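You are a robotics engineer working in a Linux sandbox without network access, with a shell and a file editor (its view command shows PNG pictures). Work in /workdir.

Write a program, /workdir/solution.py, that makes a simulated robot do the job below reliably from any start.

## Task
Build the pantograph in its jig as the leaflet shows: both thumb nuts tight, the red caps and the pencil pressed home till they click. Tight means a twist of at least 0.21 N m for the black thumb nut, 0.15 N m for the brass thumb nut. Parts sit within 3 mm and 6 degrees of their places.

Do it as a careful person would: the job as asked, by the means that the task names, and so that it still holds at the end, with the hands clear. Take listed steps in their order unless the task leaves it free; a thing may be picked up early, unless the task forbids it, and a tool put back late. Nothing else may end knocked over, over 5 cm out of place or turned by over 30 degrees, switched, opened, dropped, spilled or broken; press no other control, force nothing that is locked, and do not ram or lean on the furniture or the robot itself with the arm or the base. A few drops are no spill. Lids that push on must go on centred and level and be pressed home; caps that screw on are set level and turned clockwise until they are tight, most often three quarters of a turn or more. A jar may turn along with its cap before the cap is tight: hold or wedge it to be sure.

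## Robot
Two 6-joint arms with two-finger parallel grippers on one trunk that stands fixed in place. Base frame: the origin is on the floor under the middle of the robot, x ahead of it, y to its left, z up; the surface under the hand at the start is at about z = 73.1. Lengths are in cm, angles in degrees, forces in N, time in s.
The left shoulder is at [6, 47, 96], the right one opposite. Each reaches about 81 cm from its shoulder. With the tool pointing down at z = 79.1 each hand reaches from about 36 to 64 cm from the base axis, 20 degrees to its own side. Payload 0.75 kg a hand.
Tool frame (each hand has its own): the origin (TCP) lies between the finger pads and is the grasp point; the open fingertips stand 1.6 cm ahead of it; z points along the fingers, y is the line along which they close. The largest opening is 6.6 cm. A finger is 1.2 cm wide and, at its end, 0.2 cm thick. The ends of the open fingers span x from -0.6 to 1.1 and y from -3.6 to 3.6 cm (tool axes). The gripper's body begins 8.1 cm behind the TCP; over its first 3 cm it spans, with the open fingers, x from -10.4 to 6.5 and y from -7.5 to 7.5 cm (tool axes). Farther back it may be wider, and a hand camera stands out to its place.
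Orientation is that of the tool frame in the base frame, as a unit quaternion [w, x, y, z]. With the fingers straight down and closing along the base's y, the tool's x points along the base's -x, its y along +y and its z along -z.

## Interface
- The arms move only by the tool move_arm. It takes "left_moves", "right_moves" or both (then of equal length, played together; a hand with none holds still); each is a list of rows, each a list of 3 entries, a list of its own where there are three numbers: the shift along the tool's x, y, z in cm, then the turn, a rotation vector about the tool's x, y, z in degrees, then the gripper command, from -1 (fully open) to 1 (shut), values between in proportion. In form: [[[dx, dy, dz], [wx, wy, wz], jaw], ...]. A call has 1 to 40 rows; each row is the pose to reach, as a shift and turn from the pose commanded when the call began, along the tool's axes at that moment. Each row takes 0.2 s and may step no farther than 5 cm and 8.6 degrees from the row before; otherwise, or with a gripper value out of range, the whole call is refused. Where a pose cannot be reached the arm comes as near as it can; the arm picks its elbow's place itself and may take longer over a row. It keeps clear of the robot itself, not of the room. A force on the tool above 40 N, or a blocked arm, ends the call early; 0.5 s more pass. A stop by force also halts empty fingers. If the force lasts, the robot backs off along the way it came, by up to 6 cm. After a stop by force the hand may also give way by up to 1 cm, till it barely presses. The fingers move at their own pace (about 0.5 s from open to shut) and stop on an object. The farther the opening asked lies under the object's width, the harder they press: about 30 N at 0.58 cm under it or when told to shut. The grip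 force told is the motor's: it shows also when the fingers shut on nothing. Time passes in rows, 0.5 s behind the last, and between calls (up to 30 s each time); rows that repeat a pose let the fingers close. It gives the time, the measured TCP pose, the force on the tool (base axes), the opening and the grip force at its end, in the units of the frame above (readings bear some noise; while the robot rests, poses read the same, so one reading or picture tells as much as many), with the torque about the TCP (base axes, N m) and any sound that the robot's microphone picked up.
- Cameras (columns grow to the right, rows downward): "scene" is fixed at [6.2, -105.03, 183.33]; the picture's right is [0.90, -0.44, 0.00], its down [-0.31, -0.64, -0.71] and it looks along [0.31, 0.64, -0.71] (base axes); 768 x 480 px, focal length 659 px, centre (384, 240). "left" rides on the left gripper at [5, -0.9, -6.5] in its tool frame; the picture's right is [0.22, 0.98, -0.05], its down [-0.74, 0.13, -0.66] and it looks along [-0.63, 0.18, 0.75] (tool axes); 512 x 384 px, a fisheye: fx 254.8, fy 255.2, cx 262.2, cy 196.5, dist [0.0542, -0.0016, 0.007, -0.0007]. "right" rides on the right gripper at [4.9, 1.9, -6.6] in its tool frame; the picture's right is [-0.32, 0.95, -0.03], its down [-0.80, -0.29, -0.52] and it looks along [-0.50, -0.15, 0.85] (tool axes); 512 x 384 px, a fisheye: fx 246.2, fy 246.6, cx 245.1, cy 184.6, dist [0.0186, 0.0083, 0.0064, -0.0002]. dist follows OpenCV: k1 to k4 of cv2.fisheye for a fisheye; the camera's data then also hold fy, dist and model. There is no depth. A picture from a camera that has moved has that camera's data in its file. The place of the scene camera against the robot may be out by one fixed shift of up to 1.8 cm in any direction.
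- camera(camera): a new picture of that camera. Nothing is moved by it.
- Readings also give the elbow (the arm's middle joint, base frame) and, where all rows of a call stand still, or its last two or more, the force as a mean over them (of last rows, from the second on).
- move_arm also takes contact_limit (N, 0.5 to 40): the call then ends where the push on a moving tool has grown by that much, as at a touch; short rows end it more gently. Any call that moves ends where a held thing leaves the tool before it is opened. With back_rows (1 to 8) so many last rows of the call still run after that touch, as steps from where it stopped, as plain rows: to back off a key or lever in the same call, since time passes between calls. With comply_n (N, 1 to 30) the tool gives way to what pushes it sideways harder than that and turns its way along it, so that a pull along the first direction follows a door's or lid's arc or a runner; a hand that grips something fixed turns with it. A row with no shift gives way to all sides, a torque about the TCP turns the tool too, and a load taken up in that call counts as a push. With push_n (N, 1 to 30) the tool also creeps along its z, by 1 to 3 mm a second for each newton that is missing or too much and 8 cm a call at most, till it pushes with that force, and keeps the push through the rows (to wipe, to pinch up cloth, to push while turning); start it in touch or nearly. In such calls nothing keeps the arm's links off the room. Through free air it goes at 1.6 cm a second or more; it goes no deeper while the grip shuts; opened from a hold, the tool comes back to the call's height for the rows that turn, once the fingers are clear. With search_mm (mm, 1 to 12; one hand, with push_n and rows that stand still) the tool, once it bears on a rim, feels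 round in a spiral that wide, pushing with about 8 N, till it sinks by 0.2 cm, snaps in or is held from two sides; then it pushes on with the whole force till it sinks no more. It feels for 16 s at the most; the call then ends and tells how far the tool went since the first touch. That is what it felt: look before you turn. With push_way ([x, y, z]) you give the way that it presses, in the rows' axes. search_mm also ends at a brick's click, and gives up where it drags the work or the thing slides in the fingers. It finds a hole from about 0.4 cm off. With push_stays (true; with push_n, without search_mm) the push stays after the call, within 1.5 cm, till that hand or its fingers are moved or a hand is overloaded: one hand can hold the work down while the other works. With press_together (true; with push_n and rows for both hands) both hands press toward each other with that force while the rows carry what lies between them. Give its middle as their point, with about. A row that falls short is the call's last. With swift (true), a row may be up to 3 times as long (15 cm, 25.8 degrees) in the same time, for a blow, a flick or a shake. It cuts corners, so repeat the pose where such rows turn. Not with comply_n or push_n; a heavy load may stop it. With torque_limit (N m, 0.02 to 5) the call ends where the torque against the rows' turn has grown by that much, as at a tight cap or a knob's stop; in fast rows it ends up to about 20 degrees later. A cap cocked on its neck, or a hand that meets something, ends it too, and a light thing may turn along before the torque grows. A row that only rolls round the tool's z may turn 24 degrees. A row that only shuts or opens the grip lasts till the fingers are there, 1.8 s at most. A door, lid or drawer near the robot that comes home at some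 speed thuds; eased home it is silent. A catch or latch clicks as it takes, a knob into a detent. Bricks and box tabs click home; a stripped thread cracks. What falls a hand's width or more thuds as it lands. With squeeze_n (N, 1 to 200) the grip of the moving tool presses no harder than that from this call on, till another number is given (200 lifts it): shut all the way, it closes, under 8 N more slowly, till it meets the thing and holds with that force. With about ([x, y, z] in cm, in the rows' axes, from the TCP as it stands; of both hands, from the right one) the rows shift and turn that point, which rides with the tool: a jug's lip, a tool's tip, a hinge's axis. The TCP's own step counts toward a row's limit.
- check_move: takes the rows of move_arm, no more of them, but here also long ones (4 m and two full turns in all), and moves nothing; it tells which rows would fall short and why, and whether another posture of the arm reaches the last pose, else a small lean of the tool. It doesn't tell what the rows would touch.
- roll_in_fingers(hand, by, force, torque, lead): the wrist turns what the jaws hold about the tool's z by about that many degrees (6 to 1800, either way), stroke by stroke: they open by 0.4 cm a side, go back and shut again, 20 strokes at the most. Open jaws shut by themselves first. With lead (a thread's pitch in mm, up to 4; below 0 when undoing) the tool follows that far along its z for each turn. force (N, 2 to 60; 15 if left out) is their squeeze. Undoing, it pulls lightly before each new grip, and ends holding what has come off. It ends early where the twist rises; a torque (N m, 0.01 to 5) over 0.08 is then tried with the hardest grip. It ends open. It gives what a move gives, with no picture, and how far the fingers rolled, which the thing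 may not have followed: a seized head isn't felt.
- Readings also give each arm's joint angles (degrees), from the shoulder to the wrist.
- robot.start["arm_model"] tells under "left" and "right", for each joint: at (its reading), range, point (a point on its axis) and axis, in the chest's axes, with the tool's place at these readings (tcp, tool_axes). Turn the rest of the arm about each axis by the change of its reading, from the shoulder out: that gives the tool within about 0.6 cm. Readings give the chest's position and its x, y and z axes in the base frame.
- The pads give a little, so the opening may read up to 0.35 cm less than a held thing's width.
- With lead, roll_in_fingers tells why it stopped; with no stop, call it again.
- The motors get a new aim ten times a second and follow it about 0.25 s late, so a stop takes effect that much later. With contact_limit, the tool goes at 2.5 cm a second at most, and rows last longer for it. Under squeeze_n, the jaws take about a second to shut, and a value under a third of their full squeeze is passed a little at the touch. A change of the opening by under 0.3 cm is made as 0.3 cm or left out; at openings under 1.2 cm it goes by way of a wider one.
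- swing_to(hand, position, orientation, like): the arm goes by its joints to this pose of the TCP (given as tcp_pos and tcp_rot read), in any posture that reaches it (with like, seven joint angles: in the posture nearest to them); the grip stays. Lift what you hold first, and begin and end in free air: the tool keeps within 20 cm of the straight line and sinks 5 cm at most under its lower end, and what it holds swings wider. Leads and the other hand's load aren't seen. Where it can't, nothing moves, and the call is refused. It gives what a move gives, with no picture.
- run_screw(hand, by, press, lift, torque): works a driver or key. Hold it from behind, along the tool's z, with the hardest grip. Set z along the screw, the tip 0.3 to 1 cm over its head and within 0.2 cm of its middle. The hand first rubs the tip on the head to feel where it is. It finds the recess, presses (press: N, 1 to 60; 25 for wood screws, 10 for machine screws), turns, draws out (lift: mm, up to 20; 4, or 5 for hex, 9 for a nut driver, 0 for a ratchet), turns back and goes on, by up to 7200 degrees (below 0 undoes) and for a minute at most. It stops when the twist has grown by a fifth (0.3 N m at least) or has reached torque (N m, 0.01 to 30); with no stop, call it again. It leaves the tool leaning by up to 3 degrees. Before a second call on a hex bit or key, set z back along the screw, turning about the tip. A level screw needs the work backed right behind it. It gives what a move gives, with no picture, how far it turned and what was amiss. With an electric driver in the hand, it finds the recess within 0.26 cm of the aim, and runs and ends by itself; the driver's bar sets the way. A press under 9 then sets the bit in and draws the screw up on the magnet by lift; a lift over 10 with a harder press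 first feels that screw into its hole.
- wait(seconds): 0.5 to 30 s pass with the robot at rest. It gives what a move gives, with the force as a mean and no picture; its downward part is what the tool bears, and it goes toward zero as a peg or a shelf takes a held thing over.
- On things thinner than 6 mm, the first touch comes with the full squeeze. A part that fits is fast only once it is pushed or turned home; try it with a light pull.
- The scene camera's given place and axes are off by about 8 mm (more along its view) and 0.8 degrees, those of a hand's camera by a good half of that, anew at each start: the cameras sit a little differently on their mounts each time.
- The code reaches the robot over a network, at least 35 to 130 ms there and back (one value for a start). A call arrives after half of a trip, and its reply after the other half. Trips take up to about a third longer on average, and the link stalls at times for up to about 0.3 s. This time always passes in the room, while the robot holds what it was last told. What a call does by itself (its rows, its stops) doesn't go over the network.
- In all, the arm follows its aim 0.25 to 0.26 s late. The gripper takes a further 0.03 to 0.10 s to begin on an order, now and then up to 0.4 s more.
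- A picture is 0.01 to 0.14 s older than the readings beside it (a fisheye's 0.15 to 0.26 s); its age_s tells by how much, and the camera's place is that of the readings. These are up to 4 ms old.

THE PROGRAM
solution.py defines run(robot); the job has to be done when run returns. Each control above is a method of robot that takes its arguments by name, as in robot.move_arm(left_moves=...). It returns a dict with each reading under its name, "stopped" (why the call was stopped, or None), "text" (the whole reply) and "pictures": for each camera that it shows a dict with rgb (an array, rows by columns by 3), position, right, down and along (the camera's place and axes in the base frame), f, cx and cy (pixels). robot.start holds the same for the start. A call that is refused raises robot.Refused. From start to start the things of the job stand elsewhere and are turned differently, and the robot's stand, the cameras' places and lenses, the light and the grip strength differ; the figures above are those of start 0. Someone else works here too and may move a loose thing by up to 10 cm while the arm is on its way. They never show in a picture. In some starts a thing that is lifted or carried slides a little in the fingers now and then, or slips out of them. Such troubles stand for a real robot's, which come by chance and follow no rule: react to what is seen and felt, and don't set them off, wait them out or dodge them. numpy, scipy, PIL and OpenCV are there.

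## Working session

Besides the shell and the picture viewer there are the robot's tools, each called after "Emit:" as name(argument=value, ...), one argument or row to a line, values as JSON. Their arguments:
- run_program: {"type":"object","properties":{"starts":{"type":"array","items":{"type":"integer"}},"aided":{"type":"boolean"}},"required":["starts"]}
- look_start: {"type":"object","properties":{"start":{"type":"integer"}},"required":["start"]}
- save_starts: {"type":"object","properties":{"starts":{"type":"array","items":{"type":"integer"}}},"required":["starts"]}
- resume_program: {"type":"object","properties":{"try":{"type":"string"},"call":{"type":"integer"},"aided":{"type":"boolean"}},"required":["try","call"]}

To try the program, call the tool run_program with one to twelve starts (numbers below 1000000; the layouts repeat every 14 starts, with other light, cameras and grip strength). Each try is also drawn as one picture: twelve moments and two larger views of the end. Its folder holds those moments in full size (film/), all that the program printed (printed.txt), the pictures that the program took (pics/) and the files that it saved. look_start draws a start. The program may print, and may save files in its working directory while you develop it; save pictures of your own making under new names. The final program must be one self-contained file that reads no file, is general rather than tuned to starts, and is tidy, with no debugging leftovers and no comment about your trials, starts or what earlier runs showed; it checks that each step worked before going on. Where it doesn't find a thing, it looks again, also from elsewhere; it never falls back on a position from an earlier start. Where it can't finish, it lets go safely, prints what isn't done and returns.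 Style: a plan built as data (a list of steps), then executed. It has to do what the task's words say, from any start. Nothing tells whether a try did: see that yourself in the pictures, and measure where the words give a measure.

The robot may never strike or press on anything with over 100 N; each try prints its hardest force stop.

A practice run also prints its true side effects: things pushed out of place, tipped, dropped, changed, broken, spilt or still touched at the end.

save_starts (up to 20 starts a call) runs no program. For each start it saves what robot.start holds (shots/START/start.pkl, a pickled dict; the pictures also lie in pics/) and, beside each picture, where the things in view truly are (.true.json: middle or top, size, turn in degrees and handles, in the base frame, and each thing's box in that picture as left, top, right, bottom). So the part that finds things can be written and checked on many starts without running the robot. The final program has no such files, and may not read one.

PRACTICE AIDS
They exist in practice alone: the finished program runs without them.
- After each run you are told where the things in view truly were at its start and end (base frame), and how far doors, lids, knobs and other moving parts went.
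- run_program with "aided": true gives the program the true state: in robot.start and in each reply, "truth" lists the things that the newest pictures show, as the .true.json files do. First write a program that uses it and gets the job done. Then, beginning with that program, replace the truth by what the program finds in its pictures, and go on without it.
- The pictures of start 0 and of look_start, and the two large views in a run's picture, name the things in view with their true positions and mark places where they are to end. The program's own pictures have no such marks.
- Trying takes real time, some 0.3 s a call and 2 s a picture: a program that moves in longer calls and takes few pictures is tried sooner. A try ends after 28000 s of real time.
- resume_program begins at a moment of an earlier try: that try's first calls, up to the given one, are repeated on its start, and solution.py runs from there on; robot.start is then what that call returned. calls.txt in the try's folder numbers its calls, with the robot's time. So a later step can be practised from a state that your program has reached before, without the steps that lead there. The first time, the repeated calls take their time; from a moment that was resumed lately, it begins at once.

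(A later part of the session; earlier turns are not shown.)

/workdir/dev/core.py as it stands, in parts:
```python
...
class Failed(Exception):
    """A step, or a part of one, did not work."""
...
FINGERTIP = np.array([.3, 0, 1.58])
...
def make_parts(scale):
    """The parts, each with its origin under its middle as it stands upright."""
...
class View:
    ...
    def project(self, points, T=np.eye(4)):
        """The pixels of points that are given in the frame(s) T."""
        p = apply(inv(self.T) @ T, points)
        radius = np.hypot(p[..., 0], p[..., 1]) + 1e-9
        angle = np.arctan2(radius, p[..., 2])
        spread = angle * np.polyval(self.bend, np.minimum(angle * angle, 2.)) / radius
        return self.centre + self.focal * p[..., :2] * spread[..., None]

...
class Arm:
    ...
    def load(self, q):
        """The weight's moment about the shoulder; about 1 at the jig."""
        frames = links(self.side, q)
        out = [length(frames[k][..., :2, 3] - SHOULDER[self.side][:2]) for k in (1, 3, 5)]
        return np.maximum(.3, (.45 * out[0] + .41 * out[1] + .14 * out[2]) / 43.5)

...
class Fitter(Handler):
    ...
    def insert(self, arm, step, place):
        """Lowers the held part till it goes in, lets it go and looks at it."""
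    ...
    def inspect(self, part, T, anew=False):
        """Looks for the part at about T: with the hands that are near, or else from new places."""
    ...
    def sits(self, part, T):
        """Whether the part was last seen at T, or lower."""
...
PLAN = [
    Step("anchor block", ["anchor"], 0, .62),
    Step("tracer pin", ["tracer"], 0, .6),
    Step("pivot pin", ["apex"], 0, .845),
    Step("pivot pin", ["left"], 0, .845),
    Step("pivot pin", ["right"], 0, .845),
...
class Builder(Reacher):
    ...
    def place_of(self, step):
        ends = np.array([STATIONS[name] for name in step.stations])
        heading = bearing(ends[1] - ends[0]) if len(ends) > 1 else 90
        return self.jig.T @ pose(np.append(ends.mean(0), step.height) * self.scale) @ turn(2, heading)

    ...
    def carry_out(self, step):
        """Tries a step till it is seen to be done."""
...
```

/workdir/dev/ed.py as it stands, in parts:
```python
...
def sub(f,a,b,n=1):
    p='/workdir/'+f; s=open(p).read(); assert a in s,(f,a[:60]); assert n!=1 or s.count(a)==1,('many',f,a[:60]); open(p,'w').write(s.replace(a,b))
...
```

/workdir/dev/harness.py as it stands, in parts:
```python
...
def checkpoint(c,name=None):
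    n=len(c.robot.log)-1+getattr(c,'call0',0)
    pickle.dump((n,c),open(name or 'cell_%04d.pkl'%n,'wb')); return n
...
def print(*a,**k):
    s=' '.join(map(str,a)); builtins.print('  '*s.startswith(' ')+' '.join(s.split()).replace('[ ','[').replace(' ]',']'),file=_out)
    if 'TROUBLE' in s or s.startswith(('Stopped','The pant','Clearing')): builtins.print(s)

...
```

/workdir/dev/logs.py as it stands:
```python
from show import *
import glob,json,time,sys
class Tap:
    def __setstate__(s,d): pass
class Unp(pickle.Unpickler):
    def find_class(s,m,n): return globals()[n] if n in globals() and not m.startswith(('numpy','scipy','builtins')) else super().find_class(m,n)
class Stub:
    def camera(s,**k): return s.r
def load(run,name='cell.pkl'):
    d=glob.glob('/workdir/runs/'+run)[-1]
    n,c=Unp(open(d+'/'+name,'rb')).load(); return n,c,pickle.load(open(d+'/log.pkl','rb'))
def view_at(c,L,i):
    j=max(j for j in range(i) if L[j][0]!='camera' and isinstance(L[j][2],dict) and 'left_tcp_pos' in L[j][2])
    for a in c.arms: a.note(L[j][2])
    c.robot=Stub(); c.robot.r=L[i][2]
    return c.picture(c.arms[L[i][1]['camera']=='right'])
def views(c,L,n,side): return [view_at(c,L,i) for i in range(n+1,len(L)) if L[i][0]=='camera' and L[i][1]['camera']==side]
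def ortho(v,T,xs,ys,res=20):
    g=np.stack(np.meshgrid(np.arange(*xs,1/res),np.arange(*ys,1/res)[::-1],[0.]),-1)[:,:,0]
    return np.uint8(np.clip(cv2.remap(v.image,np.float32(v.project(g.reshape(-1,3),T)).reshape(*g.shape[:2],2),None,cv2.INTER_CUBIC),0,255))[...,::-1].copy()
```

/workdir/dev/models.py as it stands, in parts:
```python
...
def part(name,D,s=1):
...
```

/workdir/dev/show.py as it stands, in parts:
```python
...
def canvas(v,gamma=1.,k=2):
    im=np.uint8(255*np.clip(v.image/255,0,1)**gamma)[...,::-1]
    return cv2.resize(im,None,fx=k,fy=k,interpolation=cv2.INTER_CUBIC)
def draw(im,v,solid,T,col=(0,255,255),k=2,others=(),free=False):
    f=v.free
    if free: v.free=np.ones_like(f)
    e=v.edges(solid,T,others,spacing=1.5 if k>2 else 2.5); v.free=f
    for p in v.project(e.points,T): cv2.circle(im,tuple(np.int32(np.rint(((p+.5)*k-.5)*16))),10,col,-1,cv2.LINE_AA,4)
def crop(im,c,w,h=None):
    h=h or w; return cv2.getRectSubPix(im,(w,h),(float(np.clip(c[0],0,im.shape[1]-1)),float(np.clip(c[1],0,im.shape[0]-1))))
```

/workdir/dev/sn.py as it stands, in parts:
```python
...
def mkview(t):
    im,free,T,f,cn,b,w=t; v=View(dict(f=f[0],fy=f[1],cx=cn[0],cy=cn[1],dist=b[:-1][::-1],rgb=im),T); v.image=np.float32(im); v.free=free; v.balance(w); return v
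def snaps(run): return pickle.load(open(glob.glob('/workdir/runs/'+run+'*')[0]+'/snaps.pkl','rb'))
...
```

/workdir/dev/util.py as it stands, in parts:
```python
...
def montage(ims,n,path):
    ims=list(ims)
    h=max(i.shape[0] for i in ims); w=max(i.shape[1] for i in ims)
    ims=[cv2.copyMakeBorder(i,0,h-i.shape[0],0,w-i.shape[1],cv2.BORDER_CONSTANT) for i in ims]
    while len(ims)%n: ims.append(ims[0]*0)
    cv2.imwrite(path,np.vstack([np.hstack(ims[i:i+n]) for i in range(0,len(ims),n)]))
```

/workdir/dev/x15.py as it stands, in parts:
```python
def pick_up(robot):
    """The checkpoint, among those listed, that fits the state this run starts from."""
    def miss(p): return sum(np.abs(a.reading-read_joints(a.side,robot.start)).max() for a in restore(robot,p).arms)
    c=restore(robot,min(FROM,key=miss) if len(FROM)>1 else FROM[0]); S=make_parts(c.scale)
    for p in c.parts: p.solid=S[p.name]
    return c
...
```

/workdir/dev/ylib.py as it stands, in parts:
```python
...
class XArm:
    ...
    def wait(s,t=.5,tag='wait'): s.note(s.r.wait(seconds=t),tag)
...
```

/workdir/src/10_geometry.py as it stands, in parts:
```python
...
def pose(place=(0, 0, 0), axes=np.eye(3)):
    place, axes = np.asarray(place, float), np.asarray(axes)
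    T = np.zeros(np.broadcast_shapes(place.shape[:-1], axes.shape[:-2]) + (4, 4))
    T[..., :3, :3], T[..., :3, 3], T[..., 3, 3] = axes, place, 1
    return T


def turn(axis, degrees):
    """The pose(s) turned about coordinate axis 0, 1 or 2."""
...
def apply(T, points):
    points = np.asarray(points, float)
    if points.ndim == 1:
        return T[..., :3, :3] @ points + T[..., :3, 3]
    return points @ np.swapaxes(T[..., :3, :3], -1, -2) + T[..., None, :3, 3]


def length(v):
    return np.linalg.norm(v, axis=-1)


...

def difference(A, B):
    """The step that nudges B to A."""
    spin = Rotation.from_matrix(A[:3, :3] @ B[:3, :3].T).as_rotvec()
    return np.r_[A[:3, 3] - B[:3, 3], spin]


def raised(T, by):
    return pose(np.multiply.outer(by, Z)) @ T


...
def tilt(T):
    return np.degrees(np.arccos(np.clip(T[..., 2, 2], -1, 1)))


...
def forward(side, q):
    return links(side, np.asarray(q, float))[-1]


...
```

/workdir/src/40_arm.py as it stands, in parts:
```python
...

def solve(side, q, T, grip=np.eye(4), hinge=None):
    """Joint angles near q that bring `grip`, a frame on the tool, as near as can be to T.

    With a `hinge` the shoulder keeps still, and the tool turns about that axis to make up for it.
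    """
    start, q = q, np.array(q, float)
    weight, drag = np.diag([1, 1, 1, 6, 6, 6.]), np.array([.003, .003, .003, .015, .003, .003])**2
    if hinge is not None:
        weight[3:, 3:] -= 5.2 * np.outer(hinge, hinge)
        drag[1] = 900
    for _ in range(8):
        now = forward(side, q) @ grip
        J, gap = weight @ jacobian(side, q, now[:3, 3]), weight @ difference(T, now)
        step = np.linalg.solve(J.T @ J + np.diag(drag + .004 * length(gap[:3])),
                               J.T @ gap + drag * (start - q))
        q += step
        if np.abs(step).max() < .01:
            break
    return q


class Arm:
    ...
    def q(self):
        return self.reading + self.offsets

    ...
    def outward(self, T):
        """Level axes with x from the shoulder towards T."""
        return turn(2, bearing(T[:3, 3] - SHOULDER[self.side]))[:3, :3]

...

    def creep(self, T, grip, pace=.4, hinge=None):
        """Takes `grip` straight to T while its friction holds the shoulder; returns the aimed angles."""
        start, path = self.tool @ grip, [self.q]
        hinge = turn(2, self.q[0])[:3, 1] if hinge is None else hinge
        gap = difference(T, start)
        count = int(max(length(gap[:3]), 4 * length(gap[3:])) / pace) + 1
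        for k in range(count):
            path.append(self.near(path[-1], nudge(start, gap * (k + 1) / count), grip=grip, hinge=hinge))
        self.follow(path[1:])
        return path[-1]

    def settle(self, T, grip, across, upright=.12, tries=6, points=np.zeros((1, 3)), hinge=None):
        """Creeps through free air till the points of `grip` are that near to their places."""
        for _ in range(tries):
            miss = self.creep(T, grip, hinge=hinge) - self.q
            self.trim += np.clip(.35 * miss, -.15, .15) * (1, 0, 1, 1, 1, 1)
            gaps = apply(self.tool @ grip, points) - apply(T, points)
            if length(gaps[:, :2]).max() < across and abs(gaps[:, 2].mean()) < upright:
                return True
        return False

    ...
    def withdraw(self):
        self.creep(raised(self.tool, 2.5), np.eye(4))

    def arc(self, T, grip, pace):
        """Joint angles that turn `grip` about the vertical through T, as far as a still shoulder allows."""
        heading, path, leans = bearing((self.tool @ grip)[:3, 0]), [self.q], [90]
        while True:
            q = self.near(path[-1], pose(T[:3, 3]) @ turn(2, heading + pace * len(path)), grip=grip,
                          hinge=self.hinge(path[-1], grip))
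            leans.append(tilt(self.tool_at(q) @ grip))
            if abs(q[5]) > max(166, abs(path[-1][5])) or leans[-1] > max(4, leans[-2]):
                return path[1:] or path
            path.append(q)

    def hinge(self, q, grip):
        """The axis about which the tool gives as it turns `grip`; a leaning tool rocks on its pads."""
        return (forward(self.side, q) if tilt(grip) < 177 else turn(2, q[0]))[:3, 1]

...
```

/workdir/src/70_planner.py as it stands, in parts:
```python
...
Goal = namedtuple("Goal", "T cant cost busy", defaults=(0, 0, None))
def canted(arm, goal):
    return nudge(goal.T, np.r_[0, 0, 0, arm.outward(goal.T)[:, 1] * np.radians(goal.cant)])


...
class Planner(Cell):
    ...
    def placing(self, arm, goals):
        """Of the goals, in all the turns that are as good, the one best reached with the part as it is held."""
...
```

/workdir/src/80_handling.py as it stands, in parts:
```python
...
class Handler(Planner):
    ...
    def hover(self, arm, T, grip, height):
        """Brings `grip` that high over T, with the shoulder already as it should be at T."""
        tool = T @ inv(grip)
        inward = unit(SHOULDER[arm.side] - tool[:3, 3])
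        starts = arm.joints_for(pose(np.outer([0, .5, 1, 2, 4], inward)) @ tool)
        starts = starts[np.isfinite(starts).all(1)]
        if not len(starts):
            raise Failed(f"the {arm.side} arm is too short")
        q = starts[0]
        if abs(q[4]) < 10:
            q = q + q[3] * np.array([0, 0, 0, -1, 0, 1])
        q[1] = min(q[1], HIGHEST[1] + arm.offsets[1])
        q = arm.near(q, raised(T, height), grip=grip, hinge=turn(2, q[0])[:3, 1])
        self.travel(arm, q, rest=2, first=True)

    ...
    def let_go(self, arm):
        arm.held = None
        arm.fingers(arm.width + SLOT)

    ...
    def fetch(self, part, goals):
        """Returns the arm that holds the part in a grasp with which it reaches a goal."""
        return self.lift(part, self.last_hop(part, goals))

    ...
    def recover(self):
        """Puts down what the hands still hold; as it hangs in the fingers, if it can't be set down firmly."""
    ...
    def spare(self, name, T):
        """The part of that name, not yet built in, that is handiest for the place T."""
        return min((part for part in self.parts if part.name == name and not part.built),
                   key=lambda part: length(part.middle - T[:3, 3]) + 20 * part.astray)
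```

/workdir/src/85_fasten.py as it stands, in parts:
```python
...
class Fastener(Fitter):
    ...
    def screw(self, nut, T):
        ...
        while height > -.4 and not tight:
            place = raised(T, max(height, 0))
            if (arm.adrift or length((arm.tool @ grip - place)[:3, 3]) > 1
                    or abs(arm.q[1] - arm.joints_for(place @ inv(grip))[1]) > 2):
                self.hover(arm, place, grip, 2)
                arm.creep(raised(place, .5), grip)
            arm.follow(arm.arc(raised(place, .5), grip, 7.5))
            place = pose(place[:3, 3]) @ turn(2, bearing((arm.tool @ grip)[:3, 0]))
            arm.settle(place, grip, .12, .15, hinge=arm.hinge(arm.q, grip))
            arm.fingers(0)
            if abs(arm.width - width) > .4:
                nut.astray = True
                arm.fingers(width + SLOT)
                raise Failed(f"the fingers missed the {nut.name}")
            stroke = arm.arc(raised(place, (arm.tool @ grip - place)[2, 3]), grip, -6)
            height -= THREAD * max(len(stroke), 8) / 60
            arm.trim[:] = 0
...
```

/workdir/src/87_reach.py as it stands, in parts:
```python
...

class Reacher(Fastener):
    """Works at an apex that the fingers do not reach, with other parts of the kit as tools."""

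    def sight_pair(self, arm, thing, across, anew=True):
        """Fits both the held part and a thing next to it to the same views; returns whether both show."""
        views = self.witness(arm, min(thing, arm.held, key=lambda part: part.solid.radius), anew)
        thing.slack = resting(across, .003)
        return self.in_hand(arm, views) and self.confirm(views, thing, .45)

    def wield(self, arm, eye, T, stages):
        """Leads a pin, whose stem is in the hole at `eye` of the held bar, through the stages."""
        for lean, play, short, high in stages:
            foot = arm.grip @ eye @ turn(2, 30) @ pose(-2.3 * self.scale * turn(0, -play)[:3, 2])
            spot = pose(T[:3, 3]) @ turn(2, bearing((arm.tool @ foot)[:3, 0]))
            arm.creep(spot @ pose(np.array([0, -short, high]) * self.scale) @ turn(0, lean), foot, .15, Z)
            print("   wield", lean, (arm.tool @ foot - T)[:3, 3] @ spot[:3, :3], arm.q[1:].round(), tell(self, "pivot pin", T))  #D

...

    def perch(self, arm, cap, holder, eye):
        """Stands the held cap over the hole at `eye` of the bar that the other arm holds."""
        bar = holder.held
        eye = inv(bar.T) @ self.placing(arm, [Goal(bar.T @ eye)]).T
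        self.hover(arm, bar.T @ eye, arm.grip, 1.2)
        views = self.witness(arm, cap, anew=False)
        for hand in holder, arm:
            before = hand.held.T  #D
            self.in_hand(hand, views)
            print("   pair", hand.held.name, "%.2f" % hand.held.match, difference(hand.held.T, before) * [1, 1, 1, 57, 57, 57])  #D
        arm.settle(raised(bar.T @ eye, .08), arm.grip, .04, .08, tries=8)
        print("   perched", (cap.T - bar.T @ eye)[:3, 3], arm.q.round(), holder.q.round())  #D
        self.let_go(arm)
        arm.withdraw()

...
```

```bash
cd /workdir && cp -r src tmp/src_058; cat > tmp/e.py <<'E'
import sys; sys.path.insert(0,'dev')
from ed import *
sub('src/10_geometry.py','''def difference(''','''def about(axis):
    """The step that only turns."""
    return np.r_[0, 0, 0, axis]


def difference(''')
f='src/40_arm.py'
sub(f,'grip=np.eye(4), hinge=None):','grip=np.eye(4), give=None):')
sub(f,'With a `hinge` the shoulder keeps still, and the tool turns about that axis to make up for it.','With `give`, a unit step, the shoulder keeps still, and the tool strays that way to make up for it.')
sub(f,'''    if hinge is not None:
        weight[3:, 3:] -= 5.2 * np.outer(hinge, hinge)''','''    if give is not None:
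        weight -= .867 * weight @ np.outer(give, give)''')
sub(f,'pace=.4, hinge=None','pace=.4, give=None')
sub(f,'hinge = turn(2, self.q[0])[:3, 1] if hinge is None else hinge','give = nodding(self.q) if give is None else give')
sub(f,'grip=grip, hinge=hinge','grip=grip, give=give')
sub(f,'np.zeros((1, 3)), hinge=None','np.zeros((1, 3)), give=None')
sub(f,'grip, hinge=hinge','grip, give=give')
sub(f,'hinge=self.hinge(','give=self.hinge(')
sub(f,'''        """The axis about which the tool gives as it turns `grip`; a leaning tool rocks on its pads."""
        return (forward(self.side, q) if tilt(grip) < 177 else turn(2, q[0]))[:3, 1]''','''        """How the tool gives as it turns `grip`; a leaning tool rocks on its pads."""
        return about(forward(self.side, q)[:3, 1]) if tilt(grip) < 177 else nodding(q)''')
sub(f,'''def solve(''','''def nodding(q):
    """The step that turns the tool in the arm's plane."""
    return about(turn(2, q[0])[:3, 1])


def solve(''')
sub('src/80_handling.py','hinge=turn(2, q[0])[:3, 1]','give=nodding(q)')
sub('src/85_fasten.py','hinge=arm.hinge','give=arm.hinge')
sub('src/87_reach.py','foot, .15, Z)','foot, .15, about(Z))')
sub('src/70_planner.py','np.r_[0, 0, 0, arm.outward(goal.T)[:, 1] * np.radians(goal.cant)]','about(arm.outward(goal.T)[:, 1] * np.radians(goal.cant))')
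sub('src/87_reach.py','''    def perch(self''','''    def slip_on(self, step, cap, place):
        """Holds the cap exactly over its pin, as low as the fingertips reach there, and lets it slide on."""
        pin = min((part for part in self.parts if part.name == "pivot pin"),
                  key=lambda part: length(part.middle - place[:3, 3]))
        goals = [Goal(raised(place, step.entry * self.scale + high), 0, 10 * high) for high in HIGHS]
        arm = self.fetch(cap, goals)
        for look in range(8):
            if look % 2 == 0:
                over = self.placing(arm, goals).T
                self.hover(arm, over, arm.grip, 0)
            if self.sight_pair(arm, pin, .08, anew=look % 4 == 0):
                over = pose((apply(pin.T, pin.solid.high * Z) + BIAS - over[:3, 3]) * (1, 1, 0)) @ over
                self.st(arm, over, "over %.2f %.2f %s" % (cap.match, pin.match, pin.T[:3, 3] - place[:3, 3]))  #D
                centred = length((cap.T - over)[:2, 3]) < .04 and tilt(cap.T) < 2
                centred = centred or arm.settle(over, arm.grip, .04, 1, tries=10, give=np.r_[Z, 0, 0, 0])
                if centred and look % 2 and tilt(cap.T) < 3:
                    self.st(arm, raised(over, (place - over)[2, 3] + step.entry * self.scale), "drop %s" % arm.q.round())  #D
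                    self.let_go(arm)
                    arm.withdraw()
                    return self.inspect(cap, raised(place, step.proud * self.scale))
        raise Failed(f"the {cap.name} does not come to hang over its pin")

    def perch(self''')
sub('src/87_reach.py','''

class Reacher''','''HIGHS, BIAS = np.arange(.6, 3.7, .3), 0


class Reacher''')
E
python3 tmp/e.py; grep -n hinge src/* | cut -c1-120; cat > dev/x27.py <<'E'
def main(robot):
    global HIGHS,BIAS
    if 'left_tcp_pos' not in robot.start: robot.start=robot.wait(seconds=.5)
    c=pick_up(robot); c.carry_out(PLAN[8]); print(checkpoint(c))
    st=PLAN[9]; place=c.place_of(st); cap=c.spare('red cap',place)
    try: c.slip_on(st,cap,place); print('APEX',c.sits(cap,raised(place,.2)))
    except Failed as e: print('APEX',e); c.recover()
    cap.built=True
    st=PLAN[11]; place=c.place_of(st); so=cap.solid
    tips=apply(so.grasps,FINGERTIP); lean=180-tilt(so.grasps)
    so.costs=np.where((so.costs==3)&(lean>54)&(lean<66),0,30.)
    for k,(h,b) in enumerate([(2.4,0)]*3+[(1.4,0)]*2+[(2.4,.08)]*4+[(2.4,.14)]*3):
        HIGHS,BIAS=[h],b*turn(2,90*k)[:3,0]; cap=c.spare('red cap',place)
        try: c.slip_on(st,cap,place); print('RES',h,b,c.sits(cap,raised(place,.2)))
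        except Failed as e: print('RES',e); c.recover()
E
X=dev/x27.py dev/from.sh 2 049_start19:335 049_start2:367
```

```text
src/40_arm.py:218:                          give=self.hinge(path[-1], grip))
src/40_arm.py:224:    def hinge(self, q, grip):
src/85_fasten.py:104:            arm.settle(place, grip, .12, .15, give=arm.hinge(arm.q, grip))
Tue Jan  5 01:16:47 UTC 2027
```

Emit:
resume_program(
  try="049_start2",
  call=367,
  aided=true,
)

```text
start 2: the program ran to its end; ended at 1526 s after 425 calls; force stops 0; side effects: none; picture: runs/059_start2/film.png
truly, at the start (base frame, cm): anchor block middle [72.4, -33.1, 74.6], turned -126.0 degrees; tracer pin middle [64.0, -43.3, 74.8], turned 71.0 degrees; pivot pin middle [58.9, -31.7, 74.9], turned 148.0 degrees; pivot pin middle [56.5, -32.9, 74.9], turned 11.0 degrees; pivot pin middle [54.4, -37.7, 74.9], turned -144.0 degrees; anchor bar middle [37.9, 40.2, 74.3], turned 179.0 degrees; pencil bar middle [39.0, 33.6, 75.0], turned -171.0 degrees; short bar middle [34.3, 28.6, 74.3], turned 15.0 degrees; short bar middle [36.4, 24.0, 74.3], turned -161.0 degrees; black thumb nut middle [69.0, -41.1, 73.9], turned -176.0 degrees; brass thumb nut middle [66.1, -38.1, 73.9], turned -10.0 degrees; pivot cap middle [62.3, -32.7, 73.8], turned -97.0 degrees; pivot cap middle [58.9, -35.9, 73.8], turned -167.0 degrees; pivot cap middle [57.3, -41.3, 73.8], turned -101.0 degrees; green pencil middle [70.0, -45.6, 77.7], turned 159.0 degrees; parts board middle [64.3, -37.1, 75.0], turned -111.0 degrees
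truly, at the end (base frame, cm): anchor block middle [46.3, 17.2, 74.9], turned -87.0 degrees; tracer pin middle [47.2, 0.2, 75.1], turned 93.0 degrees; pivot pin middle [57.0, 9.1, 75.1], turned 63.0 degrees; pivot pin middle [57.7, -7.9, 75.1], turned -118.0 degrees; anchor bar middle [57.0, 9.2, 75.1], turned -37.0 degrees; pencil bar middle [57.7, -7.9, 76.4], turned -138.0 degrees; short bar middle [52.1, 4.7, 75.7], turned -138.0 degrees; short bar middle [52.4, -3.9, 75.1], turned -38.0 degrees; black thumb nut middle [68.9, -41.1, 73.9], turned -177.0 degrees; brass thumb nut middle [66.0, -38.1, 73.9], turned -10.0 degrees; pivot cap middle [62.3, -32.7, 73.8], turned -97.0 degrees; pivot cap middle [34.7, -1.8, 73.3], turned -45.0 degrees; pivot cap middle [55.9, -4.4, 74.2], turned 64.0 degrees; green pencil middle [69.9, -45.6, 77.7], turned 159.0 degrees; parts board middle [64.3, -37.1, 75.0], turned -111.0 degrees; parts board middle [40.9, 33.7, 73.3], turned -72.0 degrees
```

```bash
cd /workdir; cut -c1-150 runs/059_start2/trace.txt | tail -n +10 | grep -v "  over" | head -70; grep -m6 "  over" runs/059_start2/trace.txt
```

```text
APEX no grasp takes the red cap to its place
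  picked right w 1.47/1.55 m 0.78 lean 54 [0. 0.13 1.12] [-0. 0.15 0.98]
RES the red cap does not come to hang over its pin
  picked right w 1.47/1.55 m 0.79 lean 54 [-0. 0.14 0.91] [-0. 0.15 0.98]
  drop [21. 65. 46. 62. 66. -101.] [0. -0.03 2.42] [-0.2 -0.2 -0.2] [15. -5. -3.]
  seated True 0.85 86 [-0.03 -0.03 0.01 1.06 -0.7 -1.72]
RES 2.4 0 True
  picked right w 1.44/1.55 m 0.80 lean 54 [0.21 -0.06 1.07] [0.15 -0.02 0.98]
RES the red cap does not come to hang over its pin
  picked right w 1.44/1.55 m 0.80 lean 54 [0.06 -0.02 0.65] [0.15 -0.02 0.98]
  drop [24. 57. 64. 67. 48. -101.] [-0. 0.03 1.36] [-0.1 0.1 0.2] [6. -1. -2.]
  seated True 0.84 81 [0.03 0. 0.01 1.12 -0.75 0.32]
RES 1.4 0 True
  picked right w 1.44/1.55 m 0.79 lean 54 [0.09 -0.05 0.91] [0.15 -0.03 0.98]
  drop [52. 66. 47. -61. 65. 102.] [0. 0. 1.25] [-0.2 0.1 -0.1] [15. 4. -5.]
  seated False 0.23 44 [0. 0. 0.1 0. 0. 0.]
RES 1.4 0 False
  picked right w 1.44/1.55 m 0.70 lean 49 [0.01 -0. 1.13] [0. -0. 1.09]
RES the red cap does not come to hang over its pin
  picked right w 1.47/1.55 m 0.78 lean 55 [-0. 0.04 1.14] [0.01 0.15 0.98]
  drop [52. 66. 44. -61. 67. 100.] [0.03 -0.01 1.81] [-0.4 0.6 -0.7] [-0. -1. -1.]
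  seated False 0.29 47 [0. 0. 0.1 0. 0. 0.]
RES 2.4 0.08 False
RES the fingers missed the red cap
  picked left w 1.44/1.55 m 0.81 lean 100 [-0.19 0. 0.76] [-0.37 -0. 0.73]
  picked right w 1.44/1.55 m 0.70 lean 54 [-0.14 0. 1.05] [-0.15 0. 0.98]
  drop [21. 65. 45. 62. 67. -100.] [-0.02 -0.02 2.49] [0.1 -0.1 -0.2] [-3. 1. -3.]
  seated True 0.86 85 [-0.06 -0.05 0.02 1.37 -0.43 -1.8]
RES 2.4 0.08 True
  picked right w 1.44/1.55 m 0.77 lean 54 [0.17 -0.01 0.95] [0.15 -0.02 0.98]
  drop [21. 65. 47. 65. 66. -104.] [-0.01 -0.02 2.6] [-0.1 0.1 -0.6] [-4. 1. -3.]
  seated False 0.24 72 [0. 0. 0.1 0. 0. 0.]
RES 2.4 0.14 False
RES no grasp takes the red cap to its place
RES no grasp takes the red cap to its place
cpu 45 calls 425
  over 0.75 0.46 [0.01 -0.06 -2.41] [0.01 -0.06 -0.26] [-2.3 0.8 -0.2] [-17. 5. 4.]
  over 0.77 0.50 [-0. 0.02 -2.44] [-0.02 -0.05 -0.04] [0.2 -0.1 -0.1] [-16. -4. 4.]
  over 0.77 0.47 [-0. 0.02 -2.44] [-0.04 0.02 0.1] [0. 0.1 -0.] [-9. -3. -1.]
  over 0.77 0.51 [0. 0.02 -2.43] [0.18 0.05 -0.] [0.1 -0.4 0.3] [-12. -3. 4.]
  over 0.80 0.56 [0.02 -0.02 -2.43] [-0.18 -0.21 -0.14] [-0.4 0.2 0.1] [-7. 1. 3.]
  over 0.74 0.54 [0.02 -0.03 -2.44] [-0.04 -0.02 0.07] [0.9 -0.6 0.1] [-6. 1. -1.]
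```

```bash
cd /workdir; cat > tmp/t45.py <<'E'
import pickle,sys,numpy as np
L=pickle.load(open('/workdir/runs/'+sys.argv[1]+'/log.pkl','rb'))
for i in range(int(sys.argv[2]),int(sys.argv[3])):
    n,k,r=L[i]
    if n=='camera':
        T=r['truth']; b=[t for t in T if t['name']=='pencil bar']; c=[(t['centre'],t['tilt']) for t in T if 'cap' in t['name'] and t['centre'][1]>-25]
        print(i,'   cam',k['camera'],c,[(t['centre'],t['yaw'],t['tilt']) for t in b])
    else:
        s='left' if 'left_moves' in k else 'right'; print(i,s,len(k.get(s+'_moves',[])),r[s+'_tcp_pos'],r[s+'_grip_width'])
E
python3 dev/sn.py 058_start16 "red cap"; python3 tmp/t45.py 058_start16 512 556
```

```text
67 n477 grasp  0.87 | 68 n484 in_hand  0.82 | 69 n484 in_hand  0.82 | 70 n490 grasp  0.84 | 76 n512 in_hand  0.72 | 77 n512 in_hand  0.78 | 80 n519 sight_pair  0.79 | 81 n521 grasp  0.67 | 84 n531 in_hand  0.64 | 85 n531 in_hand  0.59 | 88 n544 sight_pair  0.80 | 91 n549 sight_pair NO  0.17 | 94 n554 sight_pair NO  0.21
512    cam right [([61.4, 4.6, 81.1], 4)] [([57.6, -8.0, 79.2], -107.0, 2)]
513 left 4 [61.48, 5.03, 80.96] 1.46
514 left 2 [61.41, 5.04, 80.65] 1.46
515 left 2 [61.43, 5.02, 80.7] 2.77
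516 left 7 [61.17, 5.14, 82.11] 2.77
517    cam right [([61.6, 4.5, 79.9], 2)] [([57.6, -8.0, 79.2], -107.0, 2)]
518 left 21 [59.05, 7.08, 83.42] 2.77
519    cam left [([61.6, 4.5, 79.9], 2)] [([57.6, -8.0, 79.2], -107.0, 2)]
520 left 9 [61.17, 5.07, 82.4] 2.77
521    cam left [([61.6, 4.5, 79.9], 2)] [([57.6, -8.0, 79.2], -107.0, 2)]
522 left 4 [61.49, 4.91, 81.15] 2.77
523 left 2 [61.48, 4.97, 80.48] 2.77
524 left 1 [61.5, 4.94, 80.45] 2.77
525 left 1 [61.42, 4.94, 80.33] 2.77
526 left 1 [61.38, 5.02, 80.24] 2.77
527 left 2 [61.38, 5.05, 80.23] 1.46
528 left 7 [61.13, 5.22, 81.98] 1.46
529 left 7 [61.15, 5.45, 81.31] 1.46
530    cam left [([61.3, 4.9, 80.7], 3)] [([57.6, -8.0, 79.1], -107.0, 2)]
531    cam right [([61.3, 4.9, 80.7], 3)] [([57.6, -8.0, 79.1], -107.0, 2)]
532 left 4 [61.15, 5.34, 80.19] 1.46
533 left 1 [61.23, 5.29, 80.19] 1.46
534 left 1 [61.43, 5.28, 80.32] 1.46
535 left 1 [61.29, 5.32, 80.26] 1.46
536 left 1 [61.35, 5.25, 80.37] 1.46
537 left 1 [61.18, 5.33, 80.09] 1.46
538 left 1 [61.5, 5.25, 80.5] 1.46
539 left 1 [61.27, 5.21, 80.4] 1.46
540 left 2 [61.18, 5.29, 80.26] 2.74
541 left 7 [60.91, 5.45, 82.05] 2.74
542    cam right [([61.5, 4.6, 79.6], 2)] [([57.6, -8.0, 79.1], -107.0, 2)]
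543 left 11 [60.42, 7.41, 83.51] 2.74
544    cam left [([61.5, 4.6, 79.6], 2)] [([57.6, -8.0, 79.1], -107.0, 2)]
545 right 40 [57.61, -7.75, 80.56] 1.79
546 right 3 [57.6, -7.75, 80.55] 1.79
547    cam right [] []
548 left 10 [65.01, 4.73, 82.56] 2.74
549    cam left [] []
550 right 40 [57.54, -7.97, 80.3] 1.79
551 right 3 [57.52, -7.94, 80.27] 1.79
552    cam right [] []
553 left 14 [59.49, 6.85, 83.76] 2.74
554    cam left [] []
555 left 28 [33.13, 47.45, 106.1] 2.74
```

```bash
cd /workdir && cat > dev/pics.py <<'E'
import pickle,numpy as np,cv2,sys,glob
L=pickle.load(open(glob.glob('/workdir/runs/'+sys.argv[1])[0]+'/log.pkl','rb')); ims=[]
for i in map(int,sys.argv[2:]):
    n,k,r=L[i]; im=np.array(r['pictures'][k['camera']]['rgb']).copy(); cv2.putText(im,'%d %s'%(i,k['camera']),(5,20),0,.6,(255,0,0),2); ims.append(im)
ims+=[ims[0]*0]*(len(ims)%2)
cv2.imwrite('/workdir/tmp/a.png',np.vstack([np.hstack(ims[i:i+2]) for i in range(0,len(ims),2)])[...,::-1])
E
python3 dev/pics.py 058_start16 542 544 547 549
```

```text
(no output)
```

View /workdir/tmp/a.png

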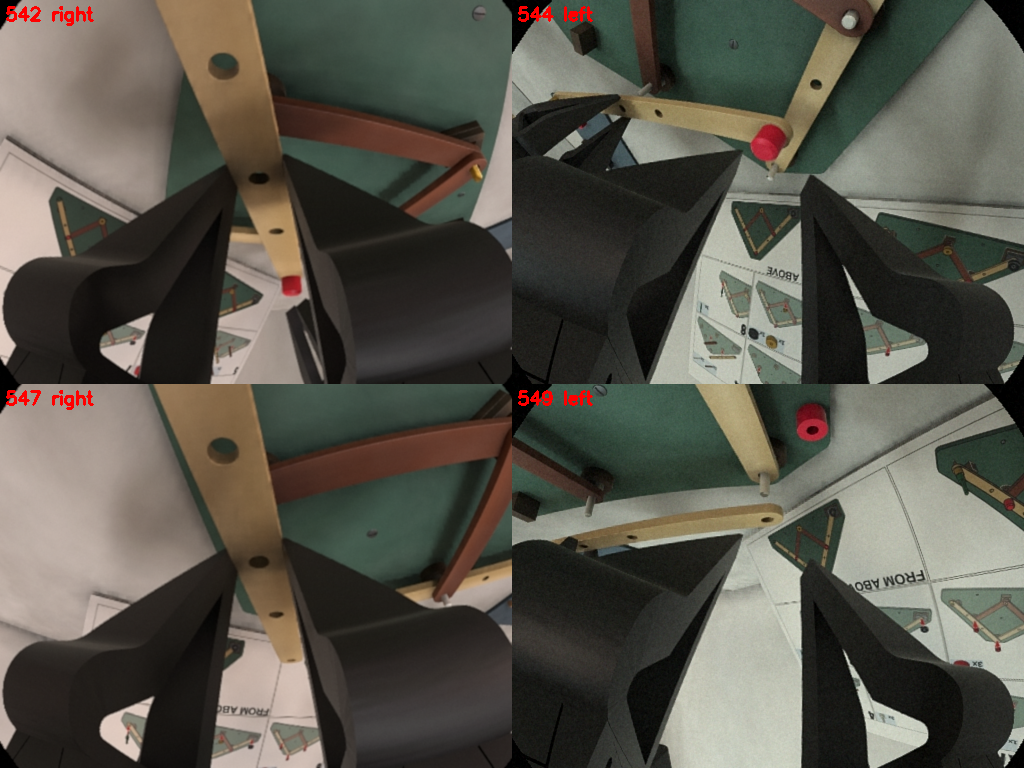

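```bash
cd /workdir && cat > tmp/t46.py <<'E'
import sys; sys.path.insert(0,'/workdir/dev')
from sn import *
S=snaps(sys.argv[1]); ims=[]; P=make_parts(S[0]['scale'])
for i,s in enumerate(S):
    if s['name']=='red cap' and s['tag'].startswith('inspect') and S[i-1]['name']=='pivot pin':
        pin=S[i-1]; cap=max(S[i-3:i-1],key=lambda x:x['match']+(.045 if x is S[i-3] else 0)); print(pin['n'],s['tag'])
        for t in pin['views']:
            v=mkview(t); k=4; im=canvas(v,.8,k); draw(im,v,P['red cap'],cap['T'],k=k); draw(im,v,P['pivot pin'],pin['T'],k=k)
            ims.append(crop(im,v.project((cap['T'][:3,3]+apply(pin['T'],[0,0,3.5]))/2)*k,300))
montage(ims,4,'/workdir/tmp/m.png')
E
python3 tmp/t46.py 059_start2
```

```text
454 inspect
545 inspect
574 inspect NO
662 inspect NO
744 inspect
774 inspect NO
```

View /workdir/tmp/m.png

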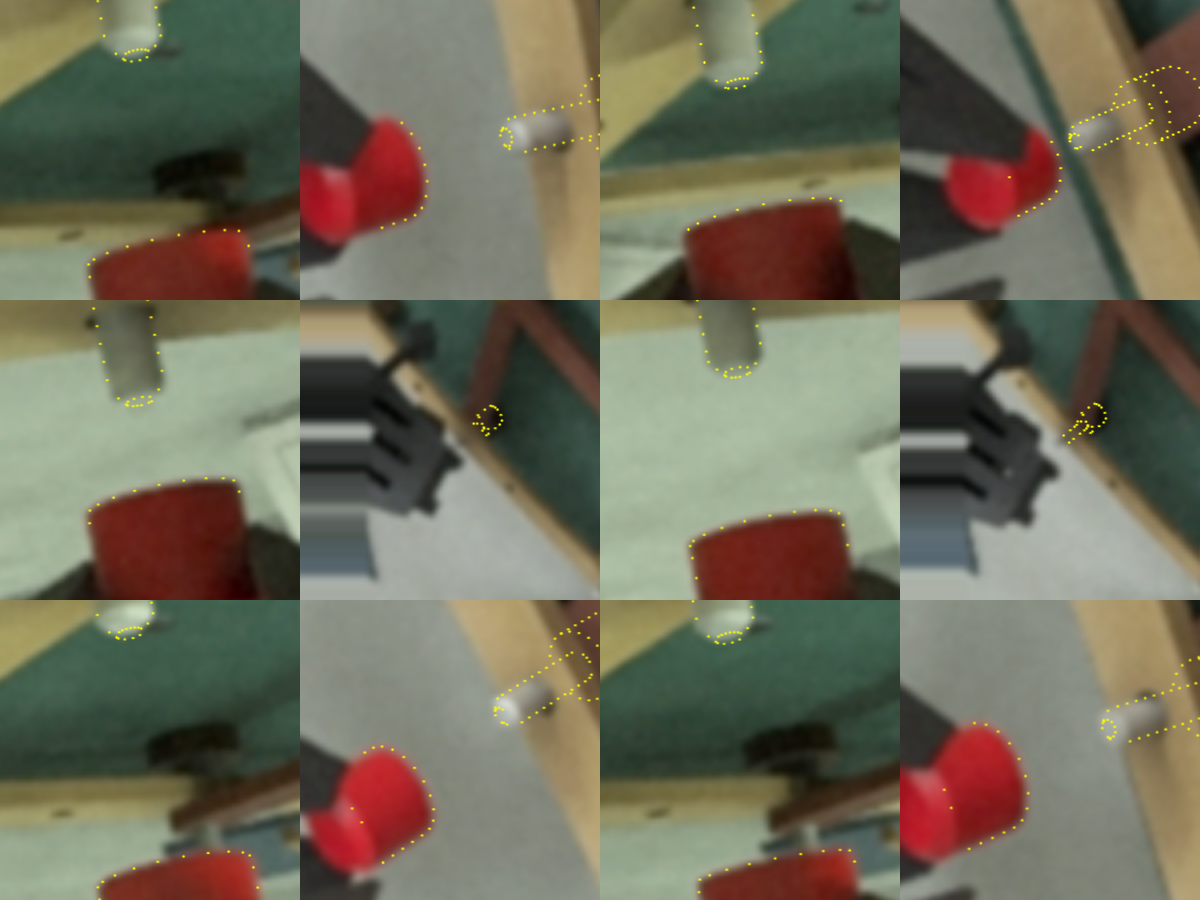

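```bash
cd /workdir && wc -l src/* && cat dev/mk.sh
```

```text
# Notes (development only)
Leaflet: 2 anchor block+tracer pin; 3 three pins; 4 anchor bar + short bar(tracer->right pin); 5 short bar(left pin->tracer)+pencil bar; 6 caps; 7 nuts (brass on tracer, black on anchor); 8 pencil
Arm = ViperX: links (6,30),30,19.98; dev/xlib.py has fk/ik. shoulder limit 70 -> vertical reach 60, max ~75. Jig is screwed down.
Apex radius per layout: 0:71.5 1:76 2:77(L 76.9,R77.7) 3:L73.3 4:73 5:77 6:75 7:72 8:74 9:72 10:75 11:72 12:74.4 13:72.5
Overhead posture is BLOCKED (arm near body at q1<-93.5): not usable. Far apex ideas: tilted pin insertion, fingertip grips, press via held nut.
    23 src/00_head.py
   142 src/10_geometry.py
   262 src/20_solids.py
   267 src/30_vision.py
   239 src/40_arm.py
   134 src/50_rig.py
   356 src/60_cell.py
    99 src/70_planner.py
   165 src/80_handling.py
   150 src/82_fitting.py
   128 src/85_fasten.py
   179 src/87_reach.py
   102 src/90_plan.py
  2246 total
#!/bin/bash
cd /workdir; cat src/*.py > dev/core.py; cat dev/core.py dev/harness.py "$@" > solution.py; python3 -m py_compile solution.py; date
```

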